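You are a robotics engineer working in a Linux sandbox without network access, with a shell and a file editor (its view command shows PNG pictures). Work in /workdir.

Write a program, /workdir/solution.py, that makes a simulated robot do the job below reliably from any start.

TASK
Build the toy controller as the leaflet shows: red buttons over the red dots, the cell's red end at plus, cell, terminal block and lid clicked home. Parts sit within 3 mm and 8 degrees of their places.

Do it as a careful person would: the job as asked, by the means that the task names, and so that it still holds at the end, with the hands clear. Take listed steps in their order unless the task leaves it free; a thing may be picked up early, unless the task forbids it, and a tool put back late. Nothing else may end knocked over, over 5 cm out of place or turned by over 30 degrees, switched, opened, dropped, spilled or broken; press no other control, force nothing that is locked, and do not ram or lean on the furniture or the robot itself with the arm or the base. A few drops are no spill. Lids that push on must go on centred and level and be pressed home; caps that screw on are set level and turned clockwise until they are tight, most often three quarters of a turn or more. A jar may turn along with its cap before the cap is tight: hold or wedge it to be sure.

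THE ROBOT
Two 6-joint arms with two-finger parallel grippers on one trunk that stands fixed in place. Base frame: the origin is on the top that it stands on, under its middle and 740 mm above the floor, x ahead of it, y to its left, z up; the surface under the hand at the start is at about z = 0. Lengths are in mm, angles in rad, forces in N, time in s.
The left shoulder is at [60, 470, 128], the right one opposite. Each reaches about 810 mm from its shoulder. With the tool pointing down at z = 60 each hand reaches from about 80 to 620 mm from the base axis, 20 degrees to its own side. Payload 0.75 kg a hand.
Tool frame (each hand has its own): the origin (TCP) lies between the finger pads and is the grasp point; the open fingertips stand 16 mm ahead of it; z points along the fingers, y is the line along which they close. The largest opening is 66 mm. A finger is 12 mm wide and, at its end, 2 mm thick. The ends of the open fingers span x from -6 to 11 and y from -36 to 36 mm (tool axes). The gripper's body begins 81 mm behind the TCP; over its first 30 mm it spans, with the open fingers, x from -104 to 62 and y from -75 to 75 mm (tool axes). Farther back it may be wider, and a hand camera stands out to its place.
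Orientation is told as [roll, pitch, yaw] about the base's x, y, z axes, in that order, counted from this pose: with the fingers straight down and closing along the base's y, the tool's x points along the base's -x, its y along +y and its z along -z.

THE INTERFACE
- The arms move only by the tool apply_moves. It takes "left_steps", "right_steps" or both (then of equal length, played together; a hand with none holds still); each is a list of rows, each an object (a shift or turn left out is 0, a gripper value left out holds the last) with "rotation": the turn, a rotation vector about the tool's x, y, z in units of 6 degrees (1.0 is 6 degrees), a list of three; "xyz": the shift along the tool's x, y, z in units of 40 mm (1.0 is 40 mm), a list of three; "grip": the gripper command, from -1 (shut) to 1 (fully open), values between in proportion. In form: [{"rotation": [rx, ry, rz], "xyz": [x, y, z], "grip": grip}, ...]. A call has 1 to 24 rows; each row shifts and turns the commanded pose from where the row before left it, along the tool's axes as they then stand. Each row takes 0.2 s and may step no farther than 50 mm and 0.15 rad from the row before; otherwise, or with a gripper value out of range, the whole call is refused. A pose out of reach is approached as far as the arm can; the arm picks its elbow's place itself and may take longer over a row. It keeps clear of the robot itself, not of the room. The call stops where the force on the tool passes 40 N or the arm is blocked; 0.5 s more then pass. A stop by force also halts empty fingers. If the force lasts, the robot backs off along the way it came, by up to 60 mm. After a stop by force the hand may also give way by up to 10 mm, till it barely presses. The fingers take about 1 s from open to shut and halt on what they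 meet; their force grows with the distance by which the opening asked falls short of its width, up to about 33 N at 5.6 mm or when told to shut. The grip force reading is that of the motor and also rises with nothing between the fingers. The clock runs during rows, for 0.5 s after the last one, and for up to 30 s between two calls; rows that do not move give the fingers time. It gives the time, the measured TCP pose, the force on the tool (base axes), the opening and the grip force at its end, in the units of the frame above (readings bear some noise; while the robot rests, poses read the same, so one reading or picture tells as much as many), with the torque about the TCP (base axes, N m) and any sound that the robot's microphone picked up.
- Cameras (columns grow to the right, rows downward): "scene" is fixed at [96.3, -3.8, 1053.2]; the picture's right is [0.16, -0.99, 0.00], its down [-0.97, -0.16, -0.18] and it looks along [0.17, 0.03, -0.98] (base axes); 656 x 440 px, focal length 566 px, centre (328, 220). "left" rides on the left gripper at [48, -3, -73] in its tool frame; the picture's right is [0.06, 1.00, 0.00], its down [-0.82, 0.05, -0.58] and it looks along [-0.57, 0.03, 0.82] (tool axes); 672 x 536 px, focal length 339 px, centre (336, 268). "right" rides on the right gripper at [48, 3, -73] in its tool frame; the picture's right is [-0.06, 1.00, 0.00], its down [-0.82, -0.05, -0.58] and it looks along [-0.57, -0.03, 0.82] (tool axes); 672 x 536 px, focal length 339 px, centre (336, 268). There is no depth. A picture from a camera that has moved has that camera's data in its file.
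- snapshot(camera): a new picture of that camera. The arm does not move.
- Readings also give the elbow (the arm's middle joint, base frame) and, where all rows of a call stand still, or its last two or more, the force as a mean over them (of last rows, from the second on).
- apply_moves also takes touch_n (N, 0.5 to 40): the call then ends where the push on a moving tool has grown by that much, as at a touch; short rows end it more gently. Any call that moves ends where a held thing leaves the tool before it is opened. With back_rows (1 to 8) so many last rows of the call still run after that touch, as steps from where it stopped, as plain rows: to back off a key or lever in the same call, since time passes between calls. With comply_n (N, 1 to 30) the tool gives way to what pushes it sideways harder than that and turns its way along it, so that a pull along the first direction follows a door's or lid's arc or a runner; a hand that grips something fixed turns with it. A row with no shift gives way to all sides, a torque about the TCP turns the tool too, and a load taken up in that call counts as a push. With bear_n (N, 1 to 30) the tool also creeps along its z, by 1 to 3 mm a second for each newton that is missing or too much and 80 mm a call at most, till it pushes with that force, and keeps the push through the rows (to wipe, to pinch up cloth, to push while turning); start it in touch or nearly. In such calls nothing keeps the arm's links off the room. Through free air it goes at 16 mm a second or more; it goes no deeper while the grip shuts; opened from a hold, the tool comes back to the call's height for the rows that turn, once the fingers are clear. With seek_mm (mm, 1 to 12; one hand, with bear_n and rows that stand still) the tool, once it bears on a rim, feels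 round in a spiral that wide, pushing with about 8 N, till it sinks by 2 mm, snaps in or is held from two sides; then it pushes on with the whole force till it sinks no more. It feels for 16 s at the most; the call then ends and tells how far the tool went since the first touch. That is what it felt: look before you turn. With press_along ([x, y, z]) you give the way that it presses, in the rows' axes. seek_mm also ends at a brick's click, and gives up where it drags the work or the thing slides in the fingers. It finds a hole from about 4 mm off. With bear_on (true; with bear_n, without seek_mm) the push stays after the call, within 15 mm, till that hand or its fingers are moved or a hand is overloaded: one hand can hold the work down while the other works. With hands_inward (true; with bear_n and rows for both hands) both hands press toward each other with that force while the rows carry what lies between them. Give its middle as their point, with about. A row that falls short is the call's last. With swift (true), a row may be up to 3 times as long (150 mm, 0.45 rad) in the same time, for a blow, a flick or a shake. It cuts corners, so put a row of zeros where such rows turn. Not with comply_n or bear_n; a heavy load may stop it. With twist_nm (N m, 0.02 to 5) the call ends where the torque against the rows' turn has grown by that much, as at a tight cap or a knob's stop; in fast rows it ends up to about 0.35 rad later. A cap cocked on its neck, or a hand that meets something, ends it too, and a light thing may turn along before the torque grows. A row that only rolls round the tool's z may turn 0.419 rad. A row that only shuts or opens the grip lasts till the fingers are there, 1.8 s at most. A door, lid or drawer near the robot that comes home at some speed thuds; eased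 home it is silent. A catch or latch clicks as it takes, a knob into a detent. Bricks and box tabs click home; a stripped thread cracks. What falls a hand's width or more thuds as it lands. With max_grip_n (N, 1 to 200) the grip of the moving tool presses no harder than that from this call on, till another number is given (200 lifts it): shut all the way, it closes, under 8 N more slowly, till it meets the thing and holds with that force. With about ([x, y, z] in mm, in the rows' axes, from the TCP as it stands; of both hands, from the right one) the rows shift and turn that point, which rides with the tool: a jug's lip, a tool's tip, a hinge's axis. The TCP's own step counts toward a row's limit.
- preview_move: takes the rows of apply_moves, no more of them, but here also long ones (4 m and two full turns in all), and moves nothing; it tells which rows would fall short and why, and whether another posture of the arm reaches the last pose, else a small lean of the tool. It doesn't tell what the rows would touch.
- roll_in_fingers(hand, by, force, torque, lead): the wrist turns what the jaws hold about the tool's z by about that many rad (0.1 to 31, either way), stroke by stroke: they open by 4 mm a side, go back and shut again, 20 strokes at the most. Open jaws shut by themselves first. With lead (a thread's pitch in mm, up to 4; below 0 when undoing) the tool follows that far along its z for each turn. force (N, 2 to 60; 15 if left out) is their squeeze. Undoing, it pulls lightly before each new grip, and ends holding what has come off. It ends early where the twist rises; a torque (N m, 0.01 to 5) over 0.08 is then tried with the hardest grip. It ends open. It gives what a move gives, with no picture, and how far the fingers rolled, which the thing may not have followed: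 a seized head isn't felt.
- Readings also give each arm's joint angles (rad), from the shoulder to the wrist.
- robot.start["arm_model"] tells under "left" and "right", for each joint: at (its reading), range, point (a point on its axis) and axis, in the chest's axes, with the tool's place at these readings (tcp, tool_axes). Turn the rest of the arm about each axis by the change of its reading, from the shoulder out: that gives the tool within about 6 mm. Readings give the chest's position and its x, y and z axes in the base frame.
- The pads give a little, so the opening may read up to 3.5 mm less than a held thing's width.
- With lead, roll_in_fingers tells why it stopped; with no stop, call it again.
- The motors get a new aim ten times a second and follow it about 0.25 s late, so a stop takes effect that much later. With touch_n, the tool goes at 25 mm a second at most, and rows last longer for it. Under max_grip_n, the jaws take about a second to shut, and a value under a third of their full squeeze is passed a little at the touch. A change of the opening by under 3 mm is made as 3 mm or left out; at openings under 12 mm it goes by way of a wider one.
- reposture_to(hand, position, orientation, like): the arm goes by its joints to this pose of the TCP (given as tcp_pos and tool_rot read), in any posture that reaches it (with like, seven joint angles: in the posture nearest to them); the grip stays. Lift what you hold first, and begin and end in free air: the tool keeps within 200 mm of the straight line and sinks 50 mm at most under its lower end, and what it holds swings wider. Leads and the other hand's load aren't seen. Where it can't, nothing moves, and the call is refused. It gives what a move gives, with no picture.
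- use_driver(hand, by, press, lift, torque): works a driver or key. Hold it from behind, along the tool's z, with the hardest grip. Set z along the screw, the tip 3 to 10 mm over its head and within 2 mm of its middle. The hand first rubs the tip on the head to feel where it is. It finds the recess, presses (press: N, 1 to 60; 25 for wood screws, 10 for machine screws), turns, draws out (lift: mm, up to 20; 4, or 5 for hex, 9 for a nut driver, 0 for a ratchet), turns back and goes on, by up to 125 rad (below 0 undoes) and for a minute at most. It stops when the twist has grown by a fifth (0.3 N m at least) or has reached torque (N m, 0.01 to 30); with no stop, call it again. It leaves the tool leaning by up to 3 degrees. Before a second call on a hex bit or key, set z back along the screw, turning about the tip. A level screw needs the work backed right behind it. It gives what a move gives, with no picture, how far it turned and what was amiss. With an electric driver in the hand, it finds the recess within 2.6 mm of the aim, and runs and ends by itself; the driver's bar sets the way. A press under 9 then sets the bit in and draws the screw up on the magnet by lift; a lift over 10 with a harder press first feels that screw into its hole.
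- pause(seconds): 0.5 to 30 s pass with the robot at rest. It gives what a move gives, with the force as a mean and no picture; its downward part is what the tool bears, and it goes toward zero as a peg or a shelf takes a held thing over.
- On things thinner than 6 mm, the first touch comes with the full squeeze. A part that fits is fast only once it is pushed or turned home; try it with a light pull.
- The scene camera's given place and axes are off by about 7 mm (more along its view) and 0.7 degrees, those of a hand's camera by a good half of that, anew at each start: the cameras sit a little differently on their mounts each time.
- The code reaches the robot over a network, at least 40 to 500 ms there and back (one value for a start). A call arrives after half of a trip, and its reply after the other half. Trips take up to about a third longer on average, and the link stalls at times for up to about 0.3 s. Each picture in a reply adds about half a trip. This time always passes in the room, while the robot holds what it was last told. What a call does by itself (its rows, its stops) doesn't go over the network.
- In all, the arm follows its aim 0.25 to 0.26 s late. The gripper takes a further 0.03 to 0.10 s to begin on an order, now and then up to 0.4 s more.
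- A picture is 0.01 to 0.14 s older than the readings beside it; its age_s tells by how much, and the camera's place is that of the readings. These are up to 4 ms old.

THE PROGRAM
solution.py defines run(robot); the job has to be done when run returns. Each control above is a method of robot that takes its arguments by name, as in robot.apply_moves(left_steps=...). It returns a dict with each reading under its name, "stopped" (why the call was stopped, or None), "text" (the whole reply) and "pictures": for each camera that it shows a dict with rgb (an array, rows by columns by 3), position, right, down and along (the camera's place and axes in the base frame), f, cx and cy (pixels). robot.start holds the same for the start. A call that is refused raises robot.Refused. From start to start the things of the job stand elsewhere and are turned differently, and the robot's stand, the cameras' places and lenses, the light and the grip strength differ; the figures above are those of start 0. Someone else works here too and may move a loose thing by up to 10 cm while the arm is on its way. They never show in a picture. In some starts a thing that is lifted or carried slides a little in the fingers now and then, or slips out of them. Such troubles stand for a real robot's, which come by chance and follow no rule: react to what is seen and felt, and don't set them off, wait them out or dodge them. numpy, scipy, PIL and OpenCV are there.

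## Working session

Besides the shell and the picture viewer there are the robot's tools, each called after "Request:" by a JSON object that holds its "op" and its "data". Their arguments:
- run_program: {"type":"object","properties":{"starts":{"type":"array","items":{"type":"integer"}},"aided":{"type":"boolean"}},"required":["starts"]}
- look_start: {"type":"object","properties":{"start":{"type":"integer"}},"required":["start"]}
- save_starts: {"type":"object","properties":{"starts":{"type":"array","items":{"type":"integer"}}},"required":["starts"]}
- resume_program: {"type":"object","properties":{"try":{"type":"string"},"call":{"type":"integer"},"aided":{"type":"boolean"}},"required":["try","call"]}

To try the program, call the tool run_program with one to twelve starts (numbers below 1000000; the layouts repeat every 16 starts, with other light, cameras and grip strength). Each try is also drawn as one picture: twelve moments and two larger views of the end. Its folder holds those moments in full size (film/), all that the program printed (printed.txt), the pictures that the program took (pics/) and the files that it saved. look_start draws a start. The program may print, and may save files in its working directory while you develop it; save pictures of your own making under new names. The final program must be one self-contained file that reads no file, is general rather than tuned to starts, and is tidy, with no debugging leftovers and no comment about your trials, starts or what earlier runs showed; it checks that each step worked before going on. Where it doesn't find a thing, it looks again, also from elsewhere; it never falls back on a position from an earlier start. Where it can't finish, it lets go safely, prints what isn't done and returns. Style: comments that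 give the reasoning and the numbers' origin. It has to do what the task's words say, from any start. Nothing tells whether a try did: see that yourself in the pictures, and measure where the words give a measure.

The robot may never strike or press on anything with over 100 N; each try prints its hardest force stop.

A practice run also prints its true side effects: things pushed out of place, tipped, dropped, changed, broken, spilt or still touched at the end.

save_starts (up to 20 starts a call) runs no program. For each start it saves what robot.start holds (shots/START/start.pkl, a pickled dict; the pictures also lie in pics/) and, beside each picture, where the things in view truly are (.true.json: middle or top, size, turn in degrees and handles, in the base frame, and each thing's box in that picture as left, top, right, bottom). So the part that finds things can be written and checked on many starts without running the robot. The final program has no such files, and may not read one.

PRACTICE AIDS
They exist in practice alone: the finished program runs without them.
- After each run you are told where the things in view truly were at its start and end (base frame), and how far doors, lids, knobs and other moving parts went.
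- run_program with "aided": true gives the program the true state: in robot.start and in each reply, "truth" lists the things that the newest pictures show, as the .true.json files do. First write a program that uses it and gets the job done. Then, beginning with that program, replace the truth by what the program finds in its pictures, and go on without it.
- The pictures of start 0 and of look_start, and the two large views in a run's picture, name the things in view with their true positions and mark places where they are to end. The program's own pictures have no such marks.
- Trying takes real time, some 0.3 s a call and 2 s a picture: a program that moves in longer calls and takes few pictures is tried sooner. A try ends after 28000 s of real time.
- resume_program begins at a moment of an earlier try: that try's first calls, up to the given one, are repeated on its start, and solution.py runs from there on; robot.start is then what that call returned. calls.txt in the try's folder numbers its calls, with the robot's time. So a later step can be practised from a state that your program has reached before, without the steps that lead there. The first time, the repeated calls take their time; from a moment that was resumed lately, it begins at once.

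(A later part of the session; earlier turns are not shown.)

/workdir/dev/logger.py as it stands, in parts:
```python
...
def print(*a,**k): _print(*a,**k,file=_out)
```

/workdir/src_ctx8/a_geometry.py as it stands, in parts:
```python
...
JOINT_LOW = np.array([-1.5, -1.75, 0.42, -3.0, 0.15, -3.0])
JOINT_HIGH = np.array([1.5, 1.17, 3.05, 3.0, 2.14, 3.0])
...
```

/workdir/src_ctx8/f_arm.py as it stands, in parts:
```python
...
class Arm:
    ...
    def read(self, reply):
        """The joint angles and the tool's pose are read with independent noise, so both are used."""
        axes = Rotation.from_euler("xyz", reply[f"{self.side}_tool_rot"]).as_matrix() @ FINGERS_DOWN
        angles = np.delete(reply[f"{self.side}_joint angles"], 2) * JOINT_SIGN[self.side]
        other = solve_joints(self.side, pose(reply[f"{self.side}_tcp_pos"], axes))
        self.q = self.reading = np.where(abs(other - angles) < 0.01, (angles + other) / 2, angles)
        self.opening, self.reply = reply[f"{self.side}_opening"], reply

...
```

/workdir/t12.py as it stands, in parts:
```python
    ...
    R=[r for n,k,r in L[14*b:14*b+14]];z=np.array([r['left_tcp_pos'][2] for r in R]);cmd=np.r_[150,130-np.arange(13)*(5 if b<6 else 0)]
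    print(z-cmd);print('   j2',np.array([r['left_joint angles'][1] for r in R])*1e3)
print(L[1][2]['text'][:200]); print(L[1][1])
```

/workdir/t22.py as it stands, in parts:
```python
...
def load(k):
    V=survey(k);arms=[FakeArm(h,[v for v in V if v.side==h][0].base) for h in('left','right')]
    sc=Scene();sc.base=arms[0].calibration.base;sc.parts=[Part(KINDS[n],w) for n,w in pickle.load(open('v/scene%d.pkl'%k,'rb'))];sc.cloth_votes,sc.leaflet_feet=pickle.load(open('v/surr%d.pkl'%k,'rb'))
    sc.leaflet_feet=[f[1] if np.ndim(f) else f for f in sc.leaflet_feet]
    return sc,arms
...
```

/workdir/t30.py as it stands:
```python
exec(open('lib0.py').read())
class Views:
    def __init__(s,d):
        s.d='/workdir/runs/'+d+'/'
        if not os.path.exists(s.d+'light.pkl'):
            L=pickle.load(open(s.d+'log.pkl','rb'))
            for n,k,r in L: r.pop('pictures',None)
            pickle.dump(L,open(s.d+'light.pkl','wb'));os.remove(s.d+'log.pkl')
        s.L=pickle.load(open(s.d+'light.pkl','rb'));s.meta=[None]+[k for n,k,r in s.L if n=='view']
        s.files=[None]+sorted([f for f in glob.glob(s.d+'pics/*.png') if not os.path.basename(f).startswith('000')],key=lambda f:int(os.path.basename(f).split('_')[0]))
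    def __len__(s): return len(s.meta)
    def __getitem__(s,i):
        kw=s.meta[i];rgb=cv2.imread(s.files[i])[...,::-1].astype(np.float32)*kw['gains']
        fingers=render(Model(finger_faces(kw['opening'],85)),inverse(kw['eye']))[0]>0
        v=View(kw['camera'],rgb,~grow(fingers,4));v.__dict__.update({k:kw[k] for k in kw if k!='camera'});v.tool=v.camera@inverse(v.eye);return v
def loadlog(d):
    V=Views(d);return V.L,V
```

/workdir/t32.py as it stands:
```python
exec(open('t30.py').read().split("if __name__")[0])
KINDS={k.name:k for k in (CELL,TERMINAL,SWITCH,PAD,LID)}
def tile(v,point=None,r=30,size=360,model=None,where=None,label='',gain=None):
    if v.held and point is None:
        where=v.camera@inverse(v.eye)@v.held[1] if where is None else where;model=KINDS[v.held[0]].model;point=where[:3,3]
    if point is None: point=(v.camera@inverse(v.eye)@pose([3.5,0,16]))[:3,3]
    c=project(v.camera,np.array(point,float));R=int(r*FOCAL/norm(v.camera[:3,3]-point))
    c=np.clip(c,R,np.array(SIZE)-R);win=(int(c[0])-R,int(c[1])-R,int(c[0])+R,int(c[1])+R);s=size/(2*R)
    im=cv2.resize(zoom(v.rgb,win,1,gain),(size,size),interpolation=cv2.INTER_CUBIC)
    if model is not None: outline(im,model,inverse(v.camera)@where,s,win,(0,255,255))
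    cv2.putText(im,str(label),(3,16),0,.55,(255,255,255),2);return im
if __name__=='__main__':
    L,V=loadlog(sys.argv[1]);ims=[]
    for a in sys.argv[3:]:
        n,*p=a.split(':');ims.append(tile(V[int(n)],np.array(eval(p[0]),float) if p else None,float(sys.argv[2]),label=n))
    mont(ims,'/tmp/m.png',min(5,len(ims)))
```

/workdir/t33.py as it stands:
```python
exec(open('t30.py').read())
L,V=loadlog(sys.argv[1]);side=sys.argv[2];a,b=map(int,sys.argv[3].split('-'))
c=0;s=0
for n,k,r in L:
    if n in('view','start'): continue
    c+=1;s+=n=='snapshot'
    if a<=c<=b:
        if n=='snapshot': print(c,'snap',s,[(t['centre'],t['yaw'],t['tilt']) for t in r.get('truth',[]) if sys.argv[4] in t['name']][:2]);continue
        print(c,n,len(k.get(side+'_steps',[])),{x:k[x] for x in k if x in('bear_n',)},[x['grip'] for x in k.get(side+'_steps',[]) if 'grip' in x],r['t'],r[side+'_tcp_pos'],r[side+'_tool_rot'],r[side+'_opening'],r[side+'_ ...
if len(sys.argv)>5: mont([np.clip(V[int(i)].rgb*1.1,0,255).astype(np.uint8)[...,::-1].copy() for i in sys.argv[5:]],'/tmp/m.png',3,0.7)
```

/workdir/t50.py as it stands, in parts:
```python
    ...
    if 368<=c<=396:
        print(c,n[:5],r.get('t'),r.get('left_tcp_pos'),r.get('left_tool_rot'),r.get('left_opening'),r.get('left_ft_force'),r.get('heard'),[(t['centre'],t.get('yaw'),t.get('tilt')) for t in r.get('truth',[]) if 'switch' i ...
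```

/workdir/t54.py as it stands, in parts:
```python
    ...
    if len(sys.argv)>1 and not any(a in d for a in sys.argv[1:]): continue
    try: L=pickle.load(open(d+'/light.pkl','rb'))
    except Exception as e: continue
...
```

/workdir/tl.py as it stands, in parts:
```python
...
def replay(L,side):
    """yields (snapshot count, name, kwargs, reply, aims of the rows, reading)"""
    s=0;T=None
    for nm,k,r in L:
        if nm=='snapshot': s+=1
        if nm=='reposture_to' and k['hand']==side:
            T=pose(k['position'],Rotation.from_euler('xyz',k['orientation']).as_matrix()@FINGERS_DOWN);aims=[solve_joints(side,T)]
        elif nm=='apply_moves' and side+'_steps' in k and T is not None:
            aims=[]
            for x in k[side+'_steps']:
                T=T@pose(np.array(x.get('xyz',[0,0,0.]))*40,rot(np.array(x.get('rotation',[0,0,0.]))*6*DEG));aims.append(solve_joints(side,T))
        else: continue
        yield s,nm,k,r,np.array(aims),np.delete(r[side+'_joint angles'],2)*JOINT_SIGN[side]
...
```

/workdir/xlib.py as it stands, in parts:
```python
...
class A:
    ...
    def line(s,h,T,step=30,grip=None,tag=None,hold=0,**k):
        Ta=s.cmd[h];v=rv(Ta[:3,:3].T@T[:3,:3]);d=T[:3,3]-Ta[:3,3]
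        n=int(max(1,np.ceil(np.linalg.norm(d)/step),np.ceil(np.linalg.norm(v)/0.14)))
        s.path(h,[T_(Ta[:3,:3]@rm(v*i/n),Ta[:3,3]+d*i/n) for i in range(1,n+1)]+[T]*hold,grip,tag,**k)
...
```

```bash
cd /workdir && sed -n '505,760p' runs/021_start11/debug.txt | sed -E 's/ +/ /g; s/\[ /[/g; s/ \]/]/g' | grep -v "^fixture\|^opening" | cut -c1-130 | awk '/^ look/{printf "#%s ",$2;next}{print}' | cut -c1-140 | head -150
```

```text
##154 held [0. -0.23 0.45 0. -0. -0.] 0.83 0.87
##155 held [-0. -0.38 0.6 0. 0. -0.] 0.94 1.01
align 0 [-0.23 1.62 3.51 0.38 -0.01 0.05] 1.74
##156 held [-0. -0.11 0.67 0. 0. -0.] 0.93 0.98
align 1 [0.11 0.08 0.01 0.07 -0.03 -0.3] 0.12
##157 down False [-0.32 -0.13 1.07 -0. -0.08 -0.32] [-1.5, -1.0, 1.3] 0
PLAN key pad [211.76 13.23 27.] [0. 0. 1.] 0.92 right left key pad 3 1.2 None 902.6 22 19.9
##158 over 0 [-0.41 1. -0.46]
over 1 [-0.7 0.83 0.74]
over 2 [-0.03 -0.12 -0.15]
take key pad [-0.51 0.57 0.55]
##159 at grasp [-4.58 -0. 1.06 0. -0.06 -0.] 4.02 0.73 1.66
##160 held [-0. 0.17 6.15 0. 0. -0.] 0.44 0.74
##161 held [0. -0.49 1.51 0. 0. -0.] 0.54 0.58
align 0 [0.22 1.06 2.86 -0.1 0.01 -0.34] 1.04
##162 held [-0. -0.6 -0.3 0. -0. 0.] 0.6 0.61
align 1 [-0.18 1.06 0.04 0.33 0.13 -0.05] 1.16
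##163 held [-0. 0.33 -0.46 -0. -0. 0.] 0.63 0.62
align 2 [-0.12 -0.09 -0.1 0.13 -0.04 0.2] 0.13
##164 down False [0.41 -0.48 1.43 0.19 -0. 0.28] [0.9, 1.2, 2.8] 0
##165 ##166 RESULT left key pad 1 [0.41 0.17 0.42 0.23 -0.37 0.04] 0.97 False
RESULT left key pad 4 [-0.05 0.51 0.42 -0.22 -0.69 -0.27] 0.97 False
RESULT left key pad 2 [0.2 0.82 0.41 0.23 -1.42 -0.66] 0.96 False
RESULT left key pad 3 [-3.62 -2.39 -5.49 -2.45 15.2 1.57] 0.16 False
PLAN key pad [272.59 1.18 27.] [0. -0. 1.] 0.97 left left key pad 3 inf None 951.5 13 179.07
##167 PLAN key pad [261.69 83.22 27.] [0. 0. 1.] 0.94 left left key pad 3 inf None 968.1 13 179.07
##168 PLAN key pad [377.71 83.74 4.] [0. 0. -1.] 0.94 left left key pad 3 inf None 968.1 13 179.07
##169 PLAN key pad [168.92 206.4 27.] [0. 0. 1.] 0.81 left left key pad 3 inf None 968.1 13 179.07
##170 PLAN key pad [-81.08 0.84 55.9] [0. 0. -1.] 0.98 left left key pad 3 inf [-0.37 -0.43 -0.82] 968.1 13 179.07
##171 PLAN key pad [168.76 206.17 26.97] [0. 0. 1.] 0.92 right left key pad 3 1.22 None 1034.4 22 19.9
##172 over 0 [-0.42 0.71 1.86]
over 1 [1.23 0.49 -1.07]
over 2 [0.31 -0.67 -0.71]
take key pad [0.66 1.16 0.99]
##173 at grasp [1.71 -0. 0.09 0. 0.49 -0.] -0.1 0.95 0.85
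##174 held [-0. -0.07 0.11 0. -0. -0.] 0.45 0.45
##175 held [-0. -0.06 0.05 0. 0. -0.] 0.65 0.65
align 0 [-1.94 1.01 4.33 0.22 0.94 -0.01] 2.21
##176 held [-0. -0.07 0.02 0. 0. -0.] 0.64 0.64
align 1 [-2.05 -0.08 3.27 0.16 0.6 -0.1] 2.23
##177 held [0. -0.17 -0.19 0. -0. -0.] 0.75 0.75
align 2 [-3. 1.16 8.01 0.34 0.93 -0.2] 3.28
TROUBLE something is in the way of the key pad
##178 held [0. -0.1 0.01 0. -0. -0.] 0.51 0.51
put down [-0.09 0.78 -0.5]
##179 ##180 PLAN key pad [159.7 91.12 26.98] [-0. 0. 1.] 0.95 left left key pad 3 4.58 [0.31 0.48 -0.82] 968.1 22 39.79
##181 PLAN key pad [159.63 91.09 26.91] [0. 0. 1.] 0.93 left left key pad 3 4.56 None 968.1 22 39.79
##182 over 0 [1.04 1.03 -1.29]
over 1 [1.26 -0.92 -0.09]
over 2 [0.69 1.06 2.16]
over 3 [0.24 -0.94 1.83]
take key pad [0.56 -1.47 -1.24]
##183 at grasp [-1.37 0. -1.18 0. 0.15 -0.] 1.05 0.92 0.88
##184 held [-0. 0.1 0.58 -0. -0. 0.] 0.42 0.55
##185 held [-0. 0.22 0.6 0. -0. -0.] 0.46 0.6
align 0 [0.93 0.11 -2.37 -0.09 0.09 0.06] 0.91
##186 held [-0. 0.16 0.63 -0. -0. 0.] 0.3 0.47
align 1 [0.81 -0.37 0.87 -0.19 0.12 -0.08] 0.79
##187 held [-0. 0.62 0.66 -0. -0. 0.] 0.34 0.51
align 2 [0.74 -1.22 -0.34 -0.08 -0.08 -0.25] 1.26
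##188 held [-0. 0.15 0.67 0. -0. -0.] 0.3 0.46
align 3 [0.08 1.65 0.22 -0.02 0. 0.33] 1.66
##189 held [-0. 0.13 0.64 0. -0. 0.] 0.35 0.51
align 4 [-0.36 -0.93 -0.55 0.28 -0.2 -0.23] 0.86
##190 down False [1.44 0.23 8.36 0.3 -0.95 -0.16] [-2.4, 5.6, 12.6] 0
##191 down True [-0.48 0.4 0.88 0.08 -0.07 0.02] [-0.6, 0.0, 3.0] 0
##192 ##193 RESULT left key pad 1 [0.34 0.08 0.64 0.67 -0.64 0.39] 0.96 False
RESULT left key pad 4 [-0.5 0.13 0.55 -1.25 -0.24 -0.07] 0.96 False
RESULT left key pad 2 [-0.57 0.54 0.7 0.74 -1.31 -0.69] 0.96 False
RESULT left key pad 3 [-0.38 0.58 0.76 0.7 0.23 -0.57] 0.87 False
PLAN key pad [261.77 83.2 26.98] [-0. 0. 1.] 0.94 right right key pad 1 0.72 None 1100.9 13 0.0
##194 over 0 [1. 1.04 -0.33]
over 1 [-0.66 -0.41 0.39]
take key pad [-0.47 -0.72 -0.46]
##195 at grasp [-0.82 -0. -0.58 -0. -0.15 -0.] 0.25 0.98 1.69
##196 held [-0. 0.1 1. 0. 0. -0.] 1.15 1.22
##197 held [-0. 0.03 1.38 -0. 0. 0.] 1.1 1.15
align 0 [0.14 0.15 -0.39 -0.09 -0.13 -0.4] 0.21
##198 down False [0.01 0.13 1.5 -0.13 -0.18 -0.33] [-0.5, -0.1, 1.7] 0
PLAN key pad [272.85 1.18 27.01] [-0. -0. 1.] 0.9 right right key pad 2 0.51 None 1208.0 22 0.0
##199 over 0 [1.82 1.31 -1.75]
over 1 [-0.24 -0.33 0.07]
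take key pad [0.02 -0.23 0.43]
##200 at grasp [0.33 0. 0.27 0. -0.08 -0.] -0.07 0.9 1.42
##201 held [-0. -0.06 0.03 -0. 0. 0.] 0.72 0.72
##202 held [0. 0.24 -1.53 -0. -0. 0.] 0.7 0.72
align 0 [0.38 0.39 1.73 -0.04 0.31 -0.26] 0.4
##203 down False [-1.04 0.94 1.14 -0.03 0.36 -0.27] [-0.1, 0.5, 2.8] 0
PLAN key pad [377.92 83.89 3.83] [-0. 0. -1.] 0.94 right None 10.78 None 1236.5 13 0.0
##204 over 0 [0.95 -0.39 -1.03]
over 1 [0.36 -0.62 0.58]
take key pad [0.1 0.35 0.3]
##205 at grasp [1.31 -0. -0.56 -0. -0.01 0.] -0.52 0.95 1.15
##206 held [0. -0.01 -1.85 0. 0. 0.] 1.26 1.35
put down [0.71 0.42 0.2]
##207 PLAN key pad [160.07 20.63 15.] [0. 0. -1.] 0.95 right None 8.02 [0.57 0. -0.82] 1270.1 22 49.74
##208 PLAN key pad [159.96 20.61 14.89] [0. 0. -1.] 0.94 right None 8.06 None 1278.1 22 49.74
##209 over 0 [1.36 0.29 0.72]
over 1 [-0.03 -0.19 0.26]
take key pad [0.72 -0.98 -1.07]
##210 at grasp [0.15 -0. -1.12 0. -0.35 -0.] 0.03 0.96 1.48
##211 held [0. -0.05 2.09 0. 0. -0.] 1.0 1.1
put down [1.19 0.32 -1.21]
##212 PLAN key pad [211.43 22.09 17.52] [-0. 1. 0.] 0.91 right right key pad 4 3.37 [-0.24 0.52 -0.82] 1310.0 22 39.79
##213 PLAN key pad [211.38 21.84 17.39] [-0. 1. 0.] 0.9 right right key pad 4 3.41 None 1320.3 22 39.79
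##214 over 0 [1.93 -0.61 -0.43]
over 1 [-0.8 -0.69 -0.82]
take key pad [-0.23 -0.32 0.5]
##215 at grasp [-0.03 -0. -1.28 0. -0. -0.] -1.28 0.96 1.33
##216 held [-0. 0.04 -0.15 -0. -0. -0.] 0.99 0.99
##217 held [-0. -0. -0.11 -0. -0. 0.] 1.0 1.0
align 0 [0.08 0.23 1.39 0.37 0.2 -0.23] 0.35
##218 down False [0.05 0.11 1.76 0.29 0.29 -0.31] [-0.1, 1.5, 2.2] 0
PLAN key pad [412.97 284.84 4.] [-0. 0. -1.] 0.71 right None 8.32 [-0.56 0.08 -0.82] 1352.8 22 49.74
##219 PLAN key pad [-75.06 -5.89 43.82] [0. -0. -1.] 0.85 left right key pad 3 inf None 1182.8 13 179.07
##220 PLAN key pad [-75.11 -4.71 43.78] [0. -0. -1.] 0.97 left right key pad 3 inf None 1182.8 13 179.07
##221 PLAN key pad [-75.12 -4.71 43.78] [0. -0. -1.] 0.98 left right key pad 3 inf None 1182.8 13 179.07
##222 PLAN key pad [-75.12 -4.71 43.79] [0. -0. -1.] 0.98 left right key pad 3 inf None 1182.8 13 179.07
##223 PLAN key pad [-75.1 -4.71 43.78] [0. -0. -1.] 0.98 left right key pad 3 inf None 1182.8 13 179.07
##224 PLAN key pad [-75.09 -4.71 43.79] [0. -0. -1.] 0.98 left right key pad 3 inf None 1182.8 13 179.07
##225 PLAN key pad [-75.09 -4.71 43.79] [0. -0. -1.] 0.98 left right key pad 3 inf None 1182.8 13 179.07
##226 PLAN key pad [-75.09 -4.71 43.79] [0. -0. -1.] 0.98 left right key pad 3 inf None 1182.8 13 179.07
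##227 PLAN key pad [-75.09 -4.71 43.79] [0. -0. -1.] 0.98 left right key pad 3 inf None 1182.8 13 179.07
##228 PLAN key pad [-75.08 -4.71 43.79] [0. -0. -1.] 0.98 left right key pad 3 inf None 1182.8 13 179.07
##229 PLAN key pad [-75.09 -4.71 43.78] [0. -0. -1.] 0.98 left right key pad 3 inf None 1182.8 13 179.07
##230 
```

```bash
cd /workdir && grep -h "upper arm" runs/021_start4/debug.txt | cut -c1-400; grep -n "leant\|hardest" runs/021_start4/printed.txt runs/021_start4/calls.txt | head; grep -l "leant" runs/02*/debug.txt; grep -n -B3 -A8 "upper arm leant" runs/021_start4/debug.txt | cut -c1-170
```

```text
   TEXT the left upper arm leant on something, up to 75 N | hardest press of base, trunk or arm so far: 74 N | stops so far: 1 | stopped in row 16 (left hand): the arm was blocked (upper arm on something outside); the commanded pose is now the measured one
TROUBLE the left arm stopped: stopped in row 16 (left hand): the arm was blocked (upper arm on something outside); the commanded pose is now the measured one
   TEXT the left upper arm leant on something, up to 19 N | hardest press of base, trunk or arm so far: 74 N | stops so far: 1
runs/021_start4/debug.txt
366-fixture [0.51 0.34] 0.1
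367-down True [ 0.14  0.29 -0.02  0.25 -0.17  0.01] [1.4, -3.8, 8.2] 0
368-PLAN switch [-320.09 -103.98    5.19] [-0.  1.  0.] 0.62 left None 7.56 [ 0.31  0.48 -0.82] 665.5 27.8 9.95
369:   TEXT the left upper arm leant on something, up to 75 N | hardest press of base, trunk or arm so far: 74 N | stops so far: 1 | stopped in row 16 (left hand): the ar
370-TROUBLE the left arm stopped: stopped in row 16 (left hand): the arm was blocked (upper arm on something outside); the commanded pose is now the measured one
371:   TEXT the left upper arm leant on something, up to 19 N | hardest press of base, trunk or arm so far: 74 N | stops so far: 1
372-   TEXT hardest press of base, trunk or arm so far: 74 N | stops so far: 1
373-   look #121 left grid [-0.17 -0.18  0.24] call 349 cpu 148
374-PLAN switch [-320.09 -103.98    5.19] [-0.  1.  0.] 0.62 left None 7.56 [-0.42  0.39 -0.82] 675.2 27.8 9.95
375-   TEXT hardest press of base, trunk or arm so far: 74 N | stops so far: 1
376-   look #122 left grid [-0.17 -0.12  0.21] call 351 cpu 151
377-PLAN switch [-319.93 -104.14    5.07] [-0.  1.  0.] 0.73 left None 7.57 None 681.6 27.8 9.95
378-   TEXT hardest press of base, trunk or arm so far: 74 N | stops so far: 1
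379-   look #123 left grid [-0.31 -0.04 -0.1 ] call 353 cpu 154
```

```bash
cd /workdir && export OMP_NUM_THREADS=1 OPENBLAS_NUM_THREADS=1; cat > t61.py <<'E'
exec(open('tl.py').read())
L,V=loadlog('021_start4')
c=0
for n,k,r in L:
    if n in('view','start'): continue
    c+=1
    if 344<=c<=349 and n!='snapshot': print(c,n,r['t'],r['left_tcp_pos'],r['left_joint angles'],r['left_elbow'],r['stopped'])
print(JOINT_LOW,JOINT_HIGH)
for s,nm,k,r,aims,q in replay(L,'left'):
    if r['stopped']: print(aims.round(2))
import glob
# range of joint readings and elbows over all runs
for side in('left','right'):
    Q=[]
    for d in sorted(glob.glob('runs/02[01]_*')):
        L=pickle.load(open(d+'/light.pkl','rb'))
        for s,nm,k,r,aims,q in replay(L,side): Q+=list(aims)
    Q=np.array(Q);Q=Q[np.isfinite(Q).all(1)];print(side,np.percentile(Q,[0,0.1,1,99,99.9,100],axis=0).round(2))
E
python3 t61.py; sed -n 60,131p src/a_geometry.py
```

```text
344 apply_moves 664.1 [286.9, -62.0, 37.5] [1.148, 0.806, 0.0, 0.958, 0.058, 1.246, -0.405] [165.9, 235.1, 293.0] None
345 apply_moves 665.5 [288.1, -59.7, 81.3] [1.147, 0.768, 0.0, 0.881, 0.051, 1.36, -0.394] [162.9, 240.9, 302.9] None
346 apply_moves 672.0 [158.0, 358.4, 115.2] [0.911, -0.864, 0.0, 2.63, -0.049, 1.155, 0.169] [-55.9, 619.9, 368.0] stopped in row 16 (left hand): the arm was blocked (upper arm on something outside); the commanded pose is now the measured one
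347 reposture_to 673.0 [157.6, 358.1, 115.0] [0.911, -0.862, 0.0, 2.63, -0.047, 1.157, 0.168] [-55.9, 618.9, 368.0] None
348 apply_moves 675.2 [179.4, 348.7, 143.2] [0.682, -0.401, 0.0, 2.286, 0.094, 1.531, 0.433] [12.1, 509.0, 427.1] None
[-1.5  -1.75  0.42 -3.    0.15 -3.  ] [1.5  1.17 3.05 3.   2.14 3.  ]
[[-1.12  0.62  1.   -0.04  1.34  0.35]
 [-1.11  0.51  1.12 -0.04  1.33  0.32]
 [-1.09  0.4   1.23 -0.03  1.32  0.28]
 [-1.07  0.29  1.35 -0.02  1.3   0.25]
 [-1.06  0.18  1.47 -0.02  1.29  0.21]
 [-1.04  0.08  1.59 -0.01  1.27  0.17]
 [-1.02 -0.03  1.71 -0.01  1.26  0.14]
 [-1.01 -0.14  1.82  0.    1.25  0.1 ]
 [-0.99 -0.25  1.94  0.01  1.23  0.06]
 [-0.97 -0.36  2.06  0.01  1.22  0.03]
 [-0.95 -0.47  2.18  0.02  1.21 -0.01]
 [-0.94 -0.58  2.3   0.03  1.19 -0.05]
 [-0.92 -0.69  2.41  0.03  1.18 -0.08]
 [-0.9  -0.8   2.53  0.04  1.16 -0.12]
 [-0.89 -0.88  2.63  0.04  1.15 -0.15]
 [-0.89 -0.9   2.65  0.05  1.15 -0.16]]
left [[-1.47 -0.9   0.37 -1.37  0.51 -2.86]
 [-1.43 -0.51  0.64 -1.34  0.53 -2.8 ]
 [-1.34 -0.34  0.75 -0.99  0.69 -2.68]
 [-0.28  0.87  2.47  0.75  1.78  2.52]
 [ 0.18  0.94  2.62  1.09  1.95  2.8 ]
 [ 0.33  1.01  2.65  1.21  2.05  2.89]]
right [[-0.31 -0.47  0.32 -1.37  0.24 -2.8 ]
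 [-0.26 -0.35  0.74 -1.3   0.28 -2.77]
 [ 0.22 -0.32  0.87 -0.7   0.55 -2.36]
 [ 1.36  0.77  2.36  0.92  1.8   2.56]
 [ 1.44  0.84  2.5   1.2   1.96  2.64]
 [ 1.48  0.86  2.59  1.34  2.06  2.67]]
def nudged(T, step):
    """T moved by step[:3] and turned about its own origin by step[3:], in the outer axes."""
    return pose(T[:3, 3] + step[:3], rot(step[3:]) @ T[:3, :3])


def difference(a, b):
    """The step that nudges b onto a."""
    return np.r_[a[:3, 3] - b[:3, 3], rotvec(a[:3, :3] @ b[:3, :3].T)]


def norm(vector, axis=-1):
    return np.linalg.norm(vector, axis=axis)


def unit(vector):
    return vector / norm(vector)[..., None]


UP = np.array([0, 0, 1.0])
DEG = np.pi / 180


# ----------------------------------------------------------------------------- the arms' build

# Shoulders, link lengths and joint ranges are those of robot.start["arm_model"]. The left arm
# counts its three roll joints the other way round; here both are counted like the right one.
SHOULDER = {"left": np.array([60, 470, 128.0]), "right": np.array([60, -470, 128.0])}
JOINT_SIGN = {"left": np.array([-1, 1, 1, -1, 1, -1]), "right": np.ones(6)}
UPPER_ARM, FOREARM, HAND = np.array([59.55, 0, 300]), 300.0, 199.8
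# The elbow is straight at 0.2 rad and the wrist at 0; both are kept bent. The waist stops short of
# the camera post between the shoulders.
JOINT_LOW = np.array([-1.5, -1.75, 0.42, -3.0, 0.15, -3.0])
JOINT_HIGH = np.array([1.5, 1.17, 3.05, 3.0, 2.14, 3.0])
FINGERS_DOWN = np.diag([-1.0, 1, -1])


def chain(side, q):
    """The tool's pose in the robot's frame, with each joint's axis and a point on it."""
    shoulder, waist = SHOULDER[side], rz(q[0])
    upper = waist @ ry(q[1])
    elbow, fore = shoulder + upper @ UPPER_ARM, upper @ ry(q[2])
    wrist, rolled = elbow + FOREARM * fore[:, 2], fore @ rz(q[3])
    tool = rolled @ ry(q[4]) @ rz(q[5])
    axes = np.array([UP, waist[:, 1], waist[:, 1], fore[:, 2], rolled[:, 1], tool[:, 2]])
    return pose(wrist + HAND * tool[:, 2], tool), axes, np.array([shoulder] * 2 + [elbow] + [wrist] * 3)


def solve_joints(side, T):
    """Elbow-up joint angles for tool poses (..., 4, 4) in the robot's frame; NaN out of reach."""
    x, y, z = np.moveaxis(T[..., :3, 3] - HAND * T[..., :3, 2] - SHOULDER[side], -1, 0)
    waist, out = np.arctan2(y, x), np.hypot(x, y)
    upper, crank = norm(UPPER_ARM), np.arctan2(UPPER_ARM[0], UPPER_ARM[2])
    cosine = (out ** 2 + z ** 2 - upper ** 2 - FOREARM ** 2) / (2 * upper * FOREARM)
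    bend = np.arccos(np.where(abs(cosine) <= 1, cosine, np.nan))
    lift = np.arctan2(out, z) - np.arctan2(FOREARM * np.sin(bend), upper + FOREARM * np.cos(bend))
    cw, sw, ce, se = np.cos(waist), np.sin(waist), np.cos(lift + bend), np.sin(lift + bend)
    fore = np.stack([np.stack([cw * ce, sw * ce, -se], -1), np.stack([-sw, cw, 0 * cw], -1),
                     np.stack([cw * se, sw * se, ce], -1)], -2)
    M = fore @ T[..., :3, :3]
    return np.stack([waist, lift - crank, bend + crank, np.arctan2(M[..., 1, 2], M[..., 0, 2]),
                     np.arccos(np.clip(M[..., 2, 2], -1, 1)), np.arctan2(M[..., 2, 1], -M[..., 2, 0])], -1)


def joint_loads(side, q):
    """Rough torque of the arm's own weight on each joint (N m), for links of 0.8, 0.7 and 0.9 kg."""
    tool, axes, at = chain(side, q)
    loads = np.zeros(6)
    for middle, mass, n in (((at[1] + at[2]) / 2, 0.8, 2), ((at[2] + at[3]) / 2, 0.7, 3),
                            (at[3] + 90 * tool[:3, 2], 0.9, 6)):
        lever = (middle - at[:n]) / 1000
        loads[:n] += 9.81 * mass * (axes[:n, 1] * lever[:, 0] - axes[:n, 0] * lever[:, 1])
    return loads
```

View /workdir/runs/021_start4/film.png

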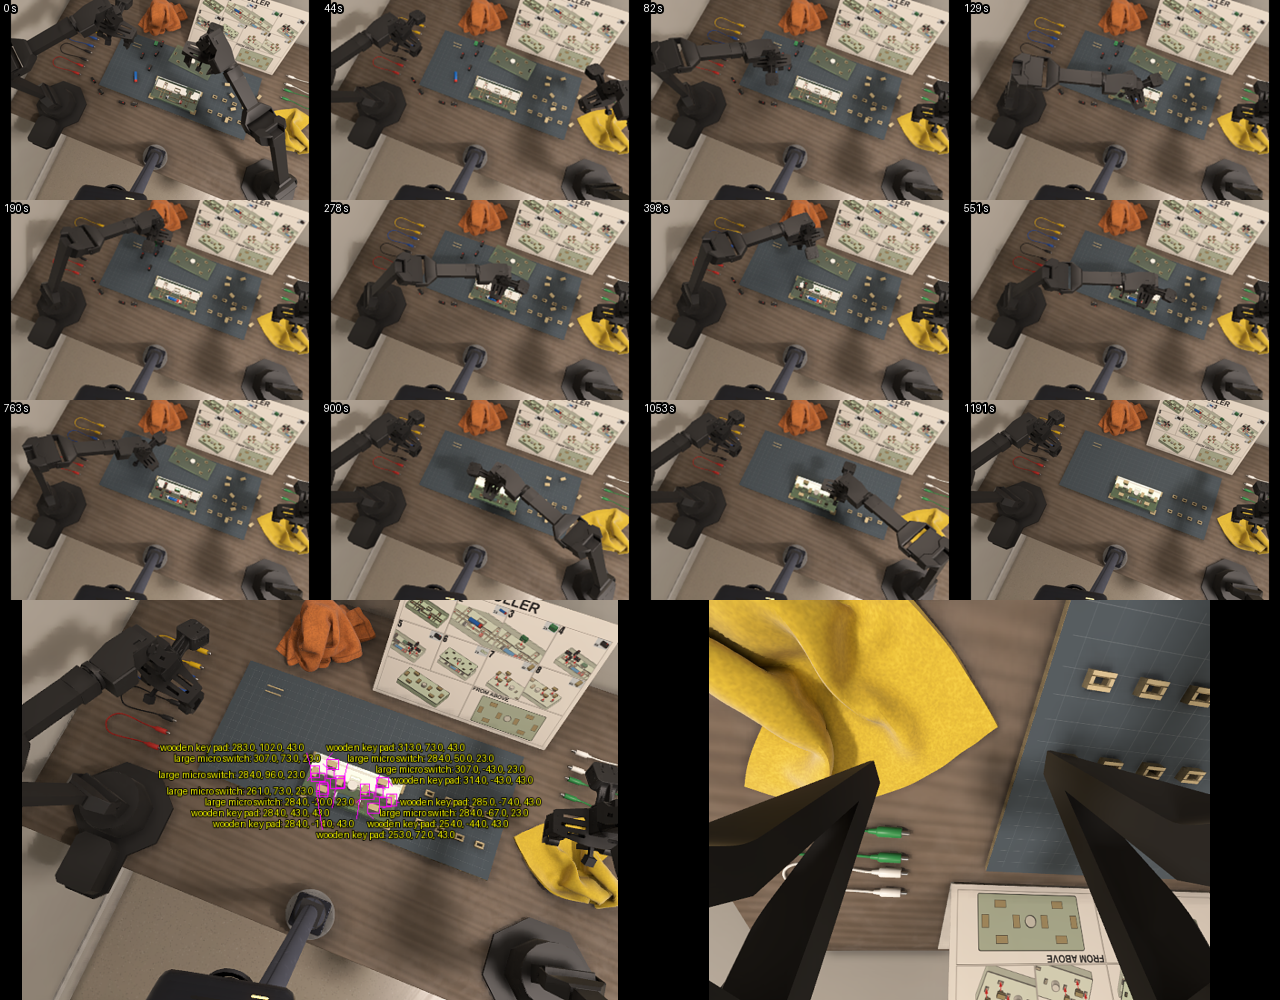

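```bash
cd /workdir && ls shots | tr '\n' ' '; ls shots/4 shots/4/pics; python3 - <<'E'
import cv2,numpy as np,glob
ims=[]
for k in range(16):
    im=cv2.imread(glob.glob(f'shots/{k}/pics/*scene.png')[0]);im=np.clip(im*(230/np.percentile(im,98)),0,255).astype(np.uint8);im=cv2.resize(im,None,fx=.7,fy=.7,interpolation=cv2.INTER_AREA);cv2.putText(im,str(k),(5,20),0,.7,(0,255,255),2);ims.append(im)
cv2.imwrite('/tmp/m.png',np.vstack([np.hstack(ims[i:i+4]) for i in range(0,16,4)]))
E
```

```text
0 1 10 11 12 13 14 15 2 3 4 5 6 7 8 9 shots/4:
pics
start.pkl

shots/4/pics:
000_left.json
000_left.png
000_left.true.json
000_right.json
000_right.png
000_right.true.json
000_scene.json
000_scene.png
000_scene.true.json
```

View /tmp/m.png

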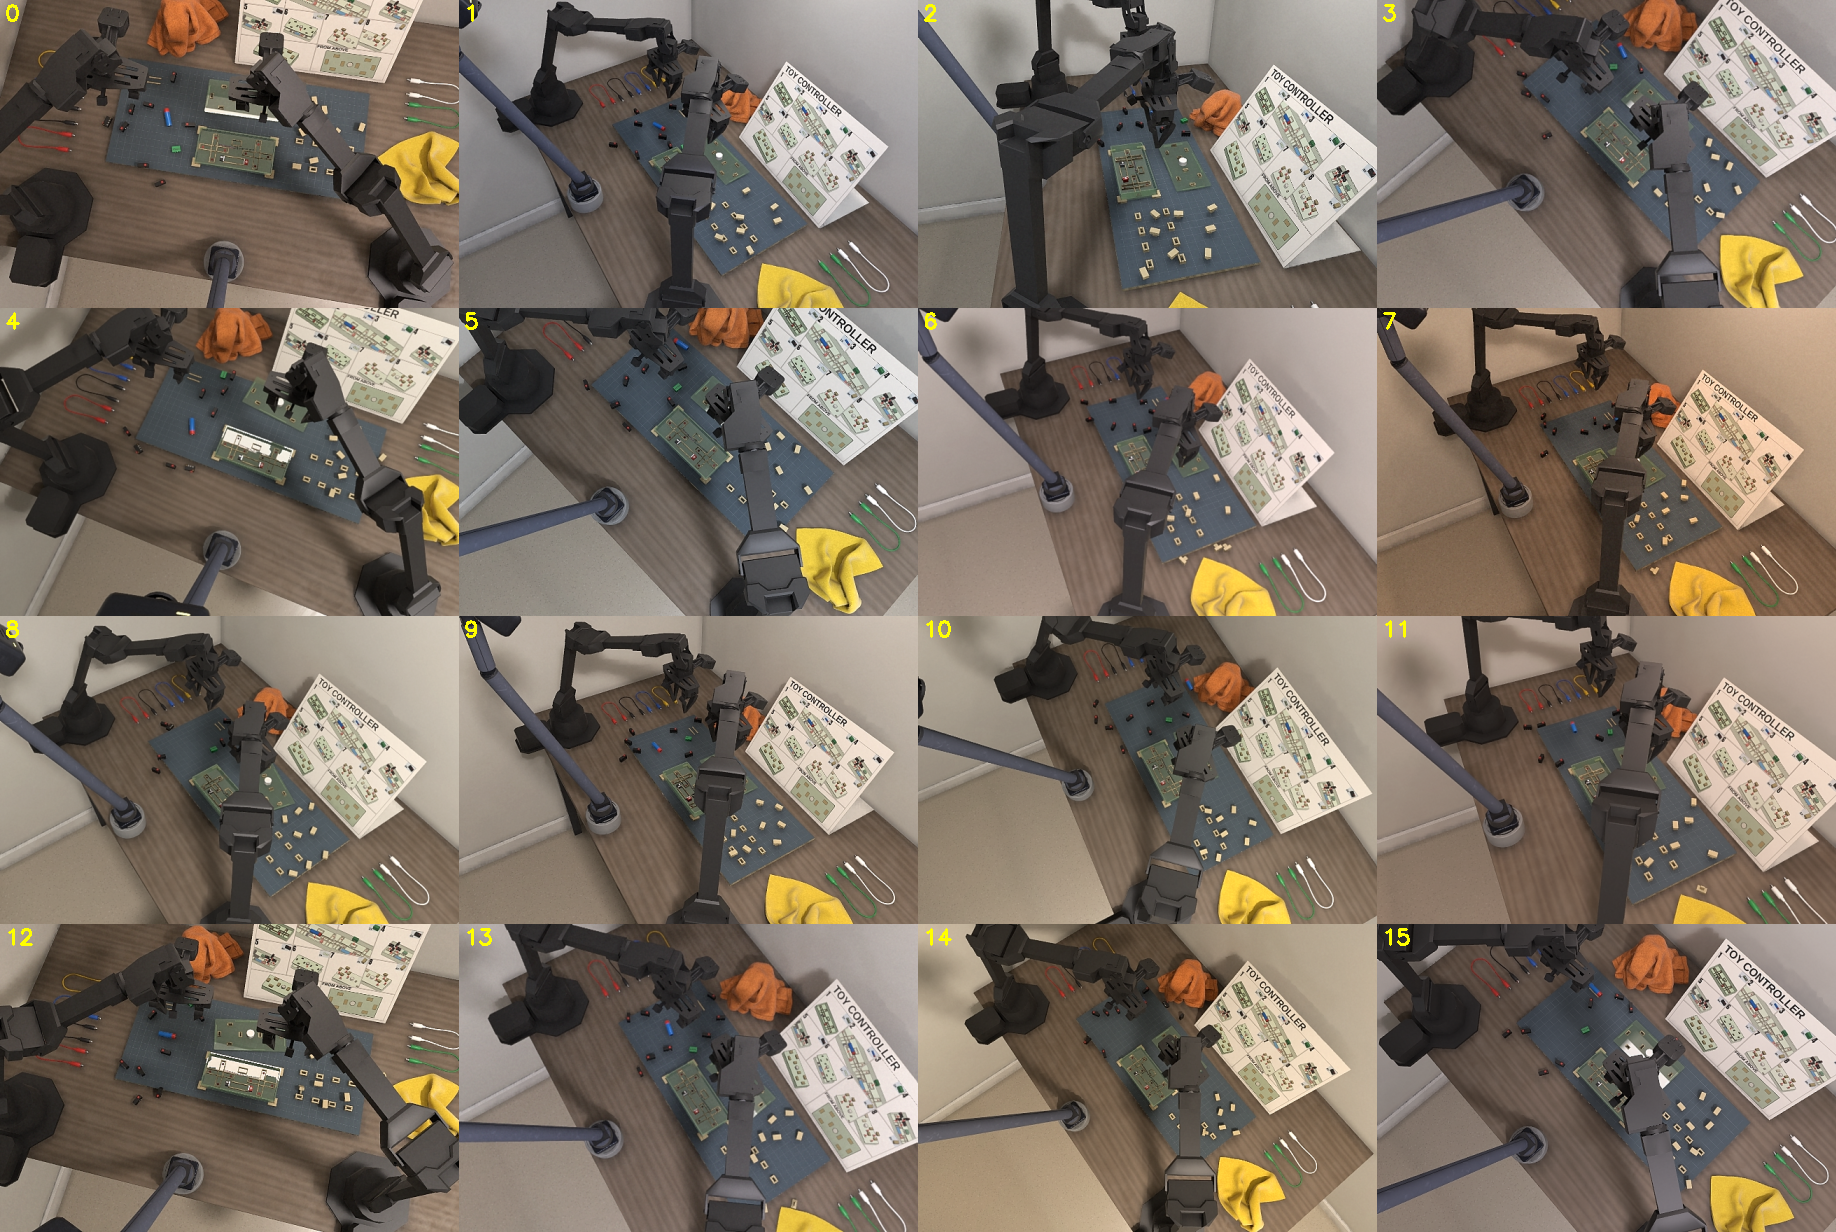

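```bash
cd /workdir && cat shots/1/pics/000_scene.json; python3 - <<'E'
import cv2,numpy as np,glob,json
ims=[]
for k in (1,2,6,7,8,9,11,4):
    im=cv2.imread(f'shots/{k}/pics/000_scene.png');im=np.clip(im*(230/np.percentile(im,98)),0,255).astype(np.uint8)
    j=json.load(open(f'shots/{k}/pics/000_scene.json'))
    row=[]
    for z in(0,-740):
        Y,X=np.meshgrid(np.arange(900,200,-2.),np.arange(900,-700,-4.))
        P=np.dstack([X,Y,X*0+z])-j['position'];d=P@np.array(j['along'])
        u=(P@np.array(j['right']))/d*j['f']+j['cx'];v=(P@np.array(j['down']))/d*j['f']+j['cy']
        o=cv2.remap(im,u.astype(np.float32),v.astype(np.float32),cv2.INTER_LINEAR)[:,40:260].copy()
        for y in(800,700,600,500): cv2.line(o,((900-y)//2-40,0),((900-y)//2-40,400),(0,255,255),1);cv2.putText(o,str(y),((900-y)//2-40,395),0,.4,(0,0,255),1)
        cv2.putText(o,str(k),(5,20),0,.7,(0,255,255),2);row.append(o)
    ims.append(np.vstack(row))
cv2.imwrite('/tmp/m.png',np.hstack(ims))
E
```

```text
{"position": [-141.3, -827.7, 1035.0], "right": [0.8566, -0.5159, 0.0], "down": [-0.3775, -0.6268, -0.6817], "along": [0.3517, 0.584, -0.7317], "f": 604.4, "cx": 328.0, "cy": 220.0, "age_s": 0.051}
```

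View /tmp/m.png

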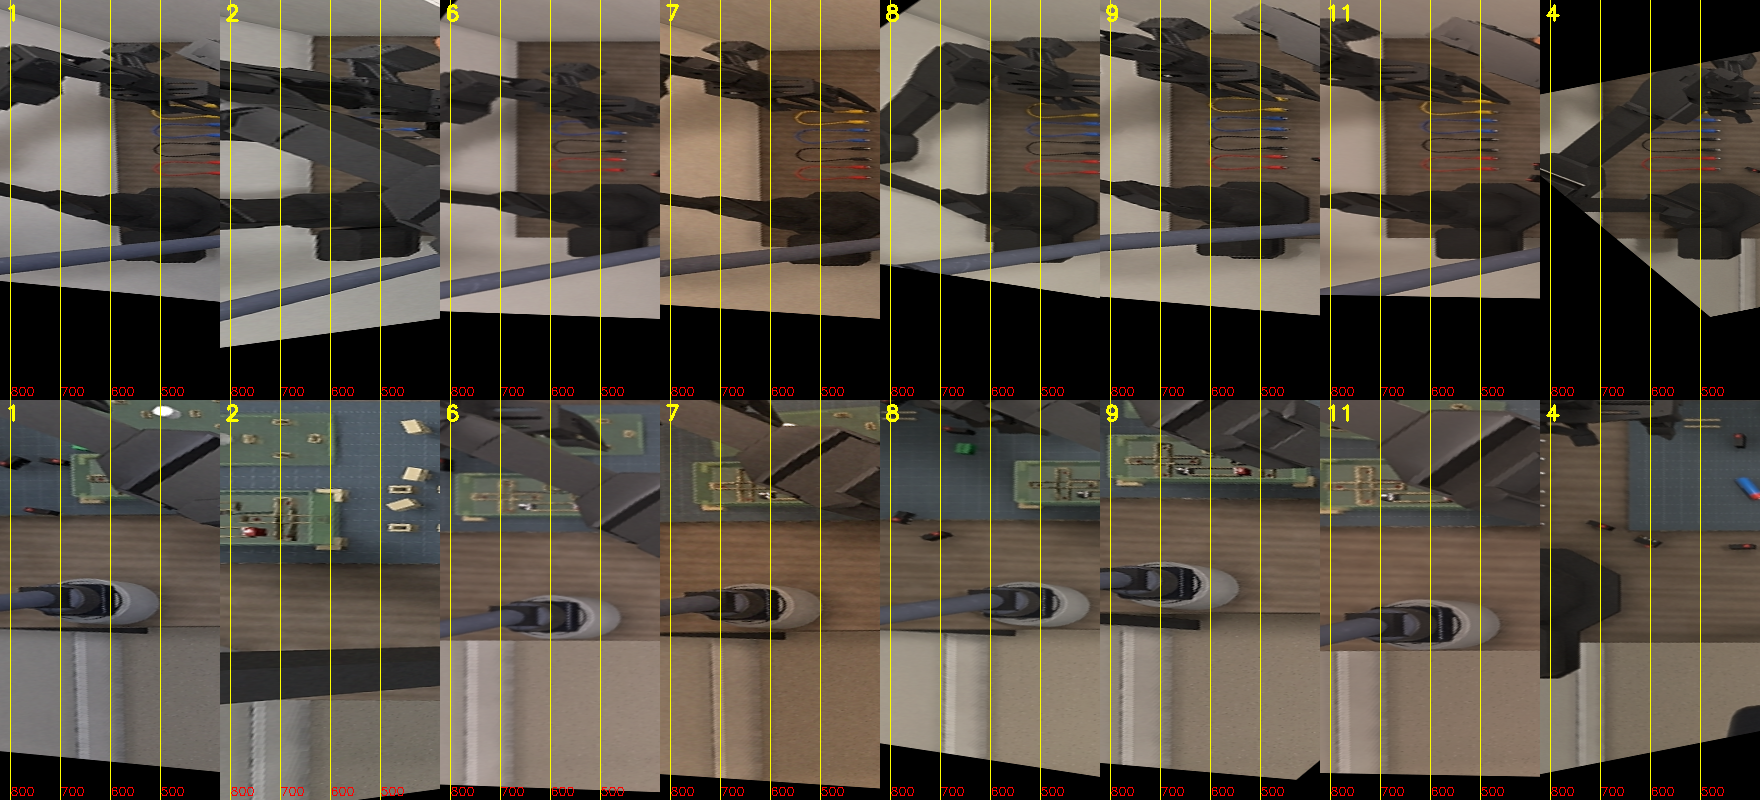

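```bash
cd /workdir && export OMP_NUM_THREADS=1 OPENBLAS_NUM_THREADS=1; python3 t32.py 021_start11 36 '158:(212,13,22)' '159:(212,13,22)' 160 161 163 164 '165:(-85,0,45)' '166:(-85,0,45)' '170:(-85,0,45)' 175; grep "look #15[789]\|look #16[0-5]" runs/021_start11/debug.txt; python3 t33.py 021_start11 right 476-497 pad | cut -c1-220
```

```text
   look #157 right grid [-0.62 -0.04 -0.09] call 447 cpu 173
   look #158 right grid [ 0.36 -0.13  0.56] call 451 cpu 174
   look #159 right grid [0.01 0.17 0.11] call 457 cpu 175
   look #160 right grid [ 0.21 -0.    0.19] call 460 cpu 175
   look #161 right grid [ 0.2   0.1  -0.08] call 462 cpu 175
   look #162 right grid [ 0.35  0.05 -0.07] call 464 cpu 176
   look #163 right grid [ 0.12 -0.12  0.17] call 466 cpu 176
   look #164 right grid [ 0.15 -0.19 -0.24] call 468 cpu 176
   look #165 right grid [ 0.05 -0.15 -0.12] call 472 cpu 177
476 apply_moves 0 {} [] 968.1 [300.0, -400.6, 151.3] [-0.002, -0.002, 0.274] 65.9 [1.9, 0.4, 0.1] None
477 apply_moves 6 {} [1.0] 970.2 [312.1, -243.1, 102.6] [-0.019, 0.213, 0.187] 65.9 [-3.7, -3.6, -1.3] None
478 snap 167 [([284.0, -258.0, 21.0], -160.0, 0), ([489.0, -154.0, 21.0], 54.0, 0)]
479 apply_moves 4 {} [1.0] 984.0 [396.3, -240.7, 102.8] [-0.012, 0.21, -0.075] 65.9 [-6.4, -2.4, -0.7] None
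480 snap 168 [([284.0, -258.0, 21.0], -160.0, 0), ([489.0, -154.0, 21.0], 54.0, 0)]
481 apply_moves 5 {} [1.0] 998.6 [397.4, -359.9, 80.7] [-0.021, 0.202, -0.073] 65.9 [6.6, 2.6, -1.0] None
482 snap 169 [([284.0, -258.0, 21.0], -160.0, 0), ([489.0, -154.0, 21.0], 54.0, 0)]
483 apply_moves 16 {} [1.0] 1015.4 [488.2, -180.1, 106.6] [0.033, 0.269, -1.641] 65.9 [-5.8, -4.5, -0.4] None
484 snap 170 [([284.0, -258.0, 21.0], -160.0, 0), ([489.0, -154.0, 21.0], 54.0, 0)]
485 apply_moves 9 {} [1.0] 1034.4 [328.2, 57.3, 108.3] [-0.021, 0.754, -0.882] 65.9 [-7.1, -7.6, -1.1] None
486 snap 171 [([284.0, -258.0, 21.0], -160.0, 0), ([489.0, -154.0, 21.0], 54.0, 0)]
487 apply_moves 11 {} [0.18181818181818188] 1038.8 [486.2, -142.7, 86.7] [0.075, -0.365, -0.693] 38.9 [7.1, 7.2, -0.4] None
488 snap 172 [([284.0, -258.0, 21.0], -160.0, 0), ([489.0, -154.0, 21.0], 54.0, 0)]
489 apply_moves 9 {} [-0.06060606060606055] 1043.0 [486.8, -142.7, 54.8] [0.082, -0.363, -0.7] 30.9 [-0.2, 0.9, 2.0] None
490 apply_moves 11 {} [] 1045.9 [486.4, -144.1, 52.0] [0.073, -0.367, -0.691] 30.9 [-0.6, 0.3, 1.8] None
491 apply_moves 11 {} [] 1048.8 [485.3, -143.4, 52.2] [0.072, -0.365, -0.691] 30.9 [-2.0, -1.5, 1.7] None
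492 apply_moves 4 {} [] 1050.3 [486.9, -143.3, 42.0] [0.082, -0.372, -0.693] 30.9 [1.5, 0.4, 2.1] None
493 apply_moves 1 {} [-1.0] 1051.5 [486.8, -143.6, 41.4] [0.084, -0.372, -0.696] 20.9 [1.3, 2.1, 3.8] None
494 snap 173 [([284.0, -258.0, 21.0], -160.0, 0), ([489.0, -153.0, 21.0], 54.0, 0)]
495 apply_moves 3 {} [] 1053.2 [486.8, -144.6, 64.8] [0.08, -0.373, -0.702] 20.9 [0.0, 1.1, -3.0] None
496 apply_moves 20 {} [] 1058.1 [276.6, 115.9, 92.7] [-0.013, -0.398, 1.508] 20.9 [0.9, 2.8, 1.8] None
497 snap 174 [([284.0, -258.0, 21.0], -160.0, 0), ([283.0, 105.0, 71.0], -180.0, 1)]
```

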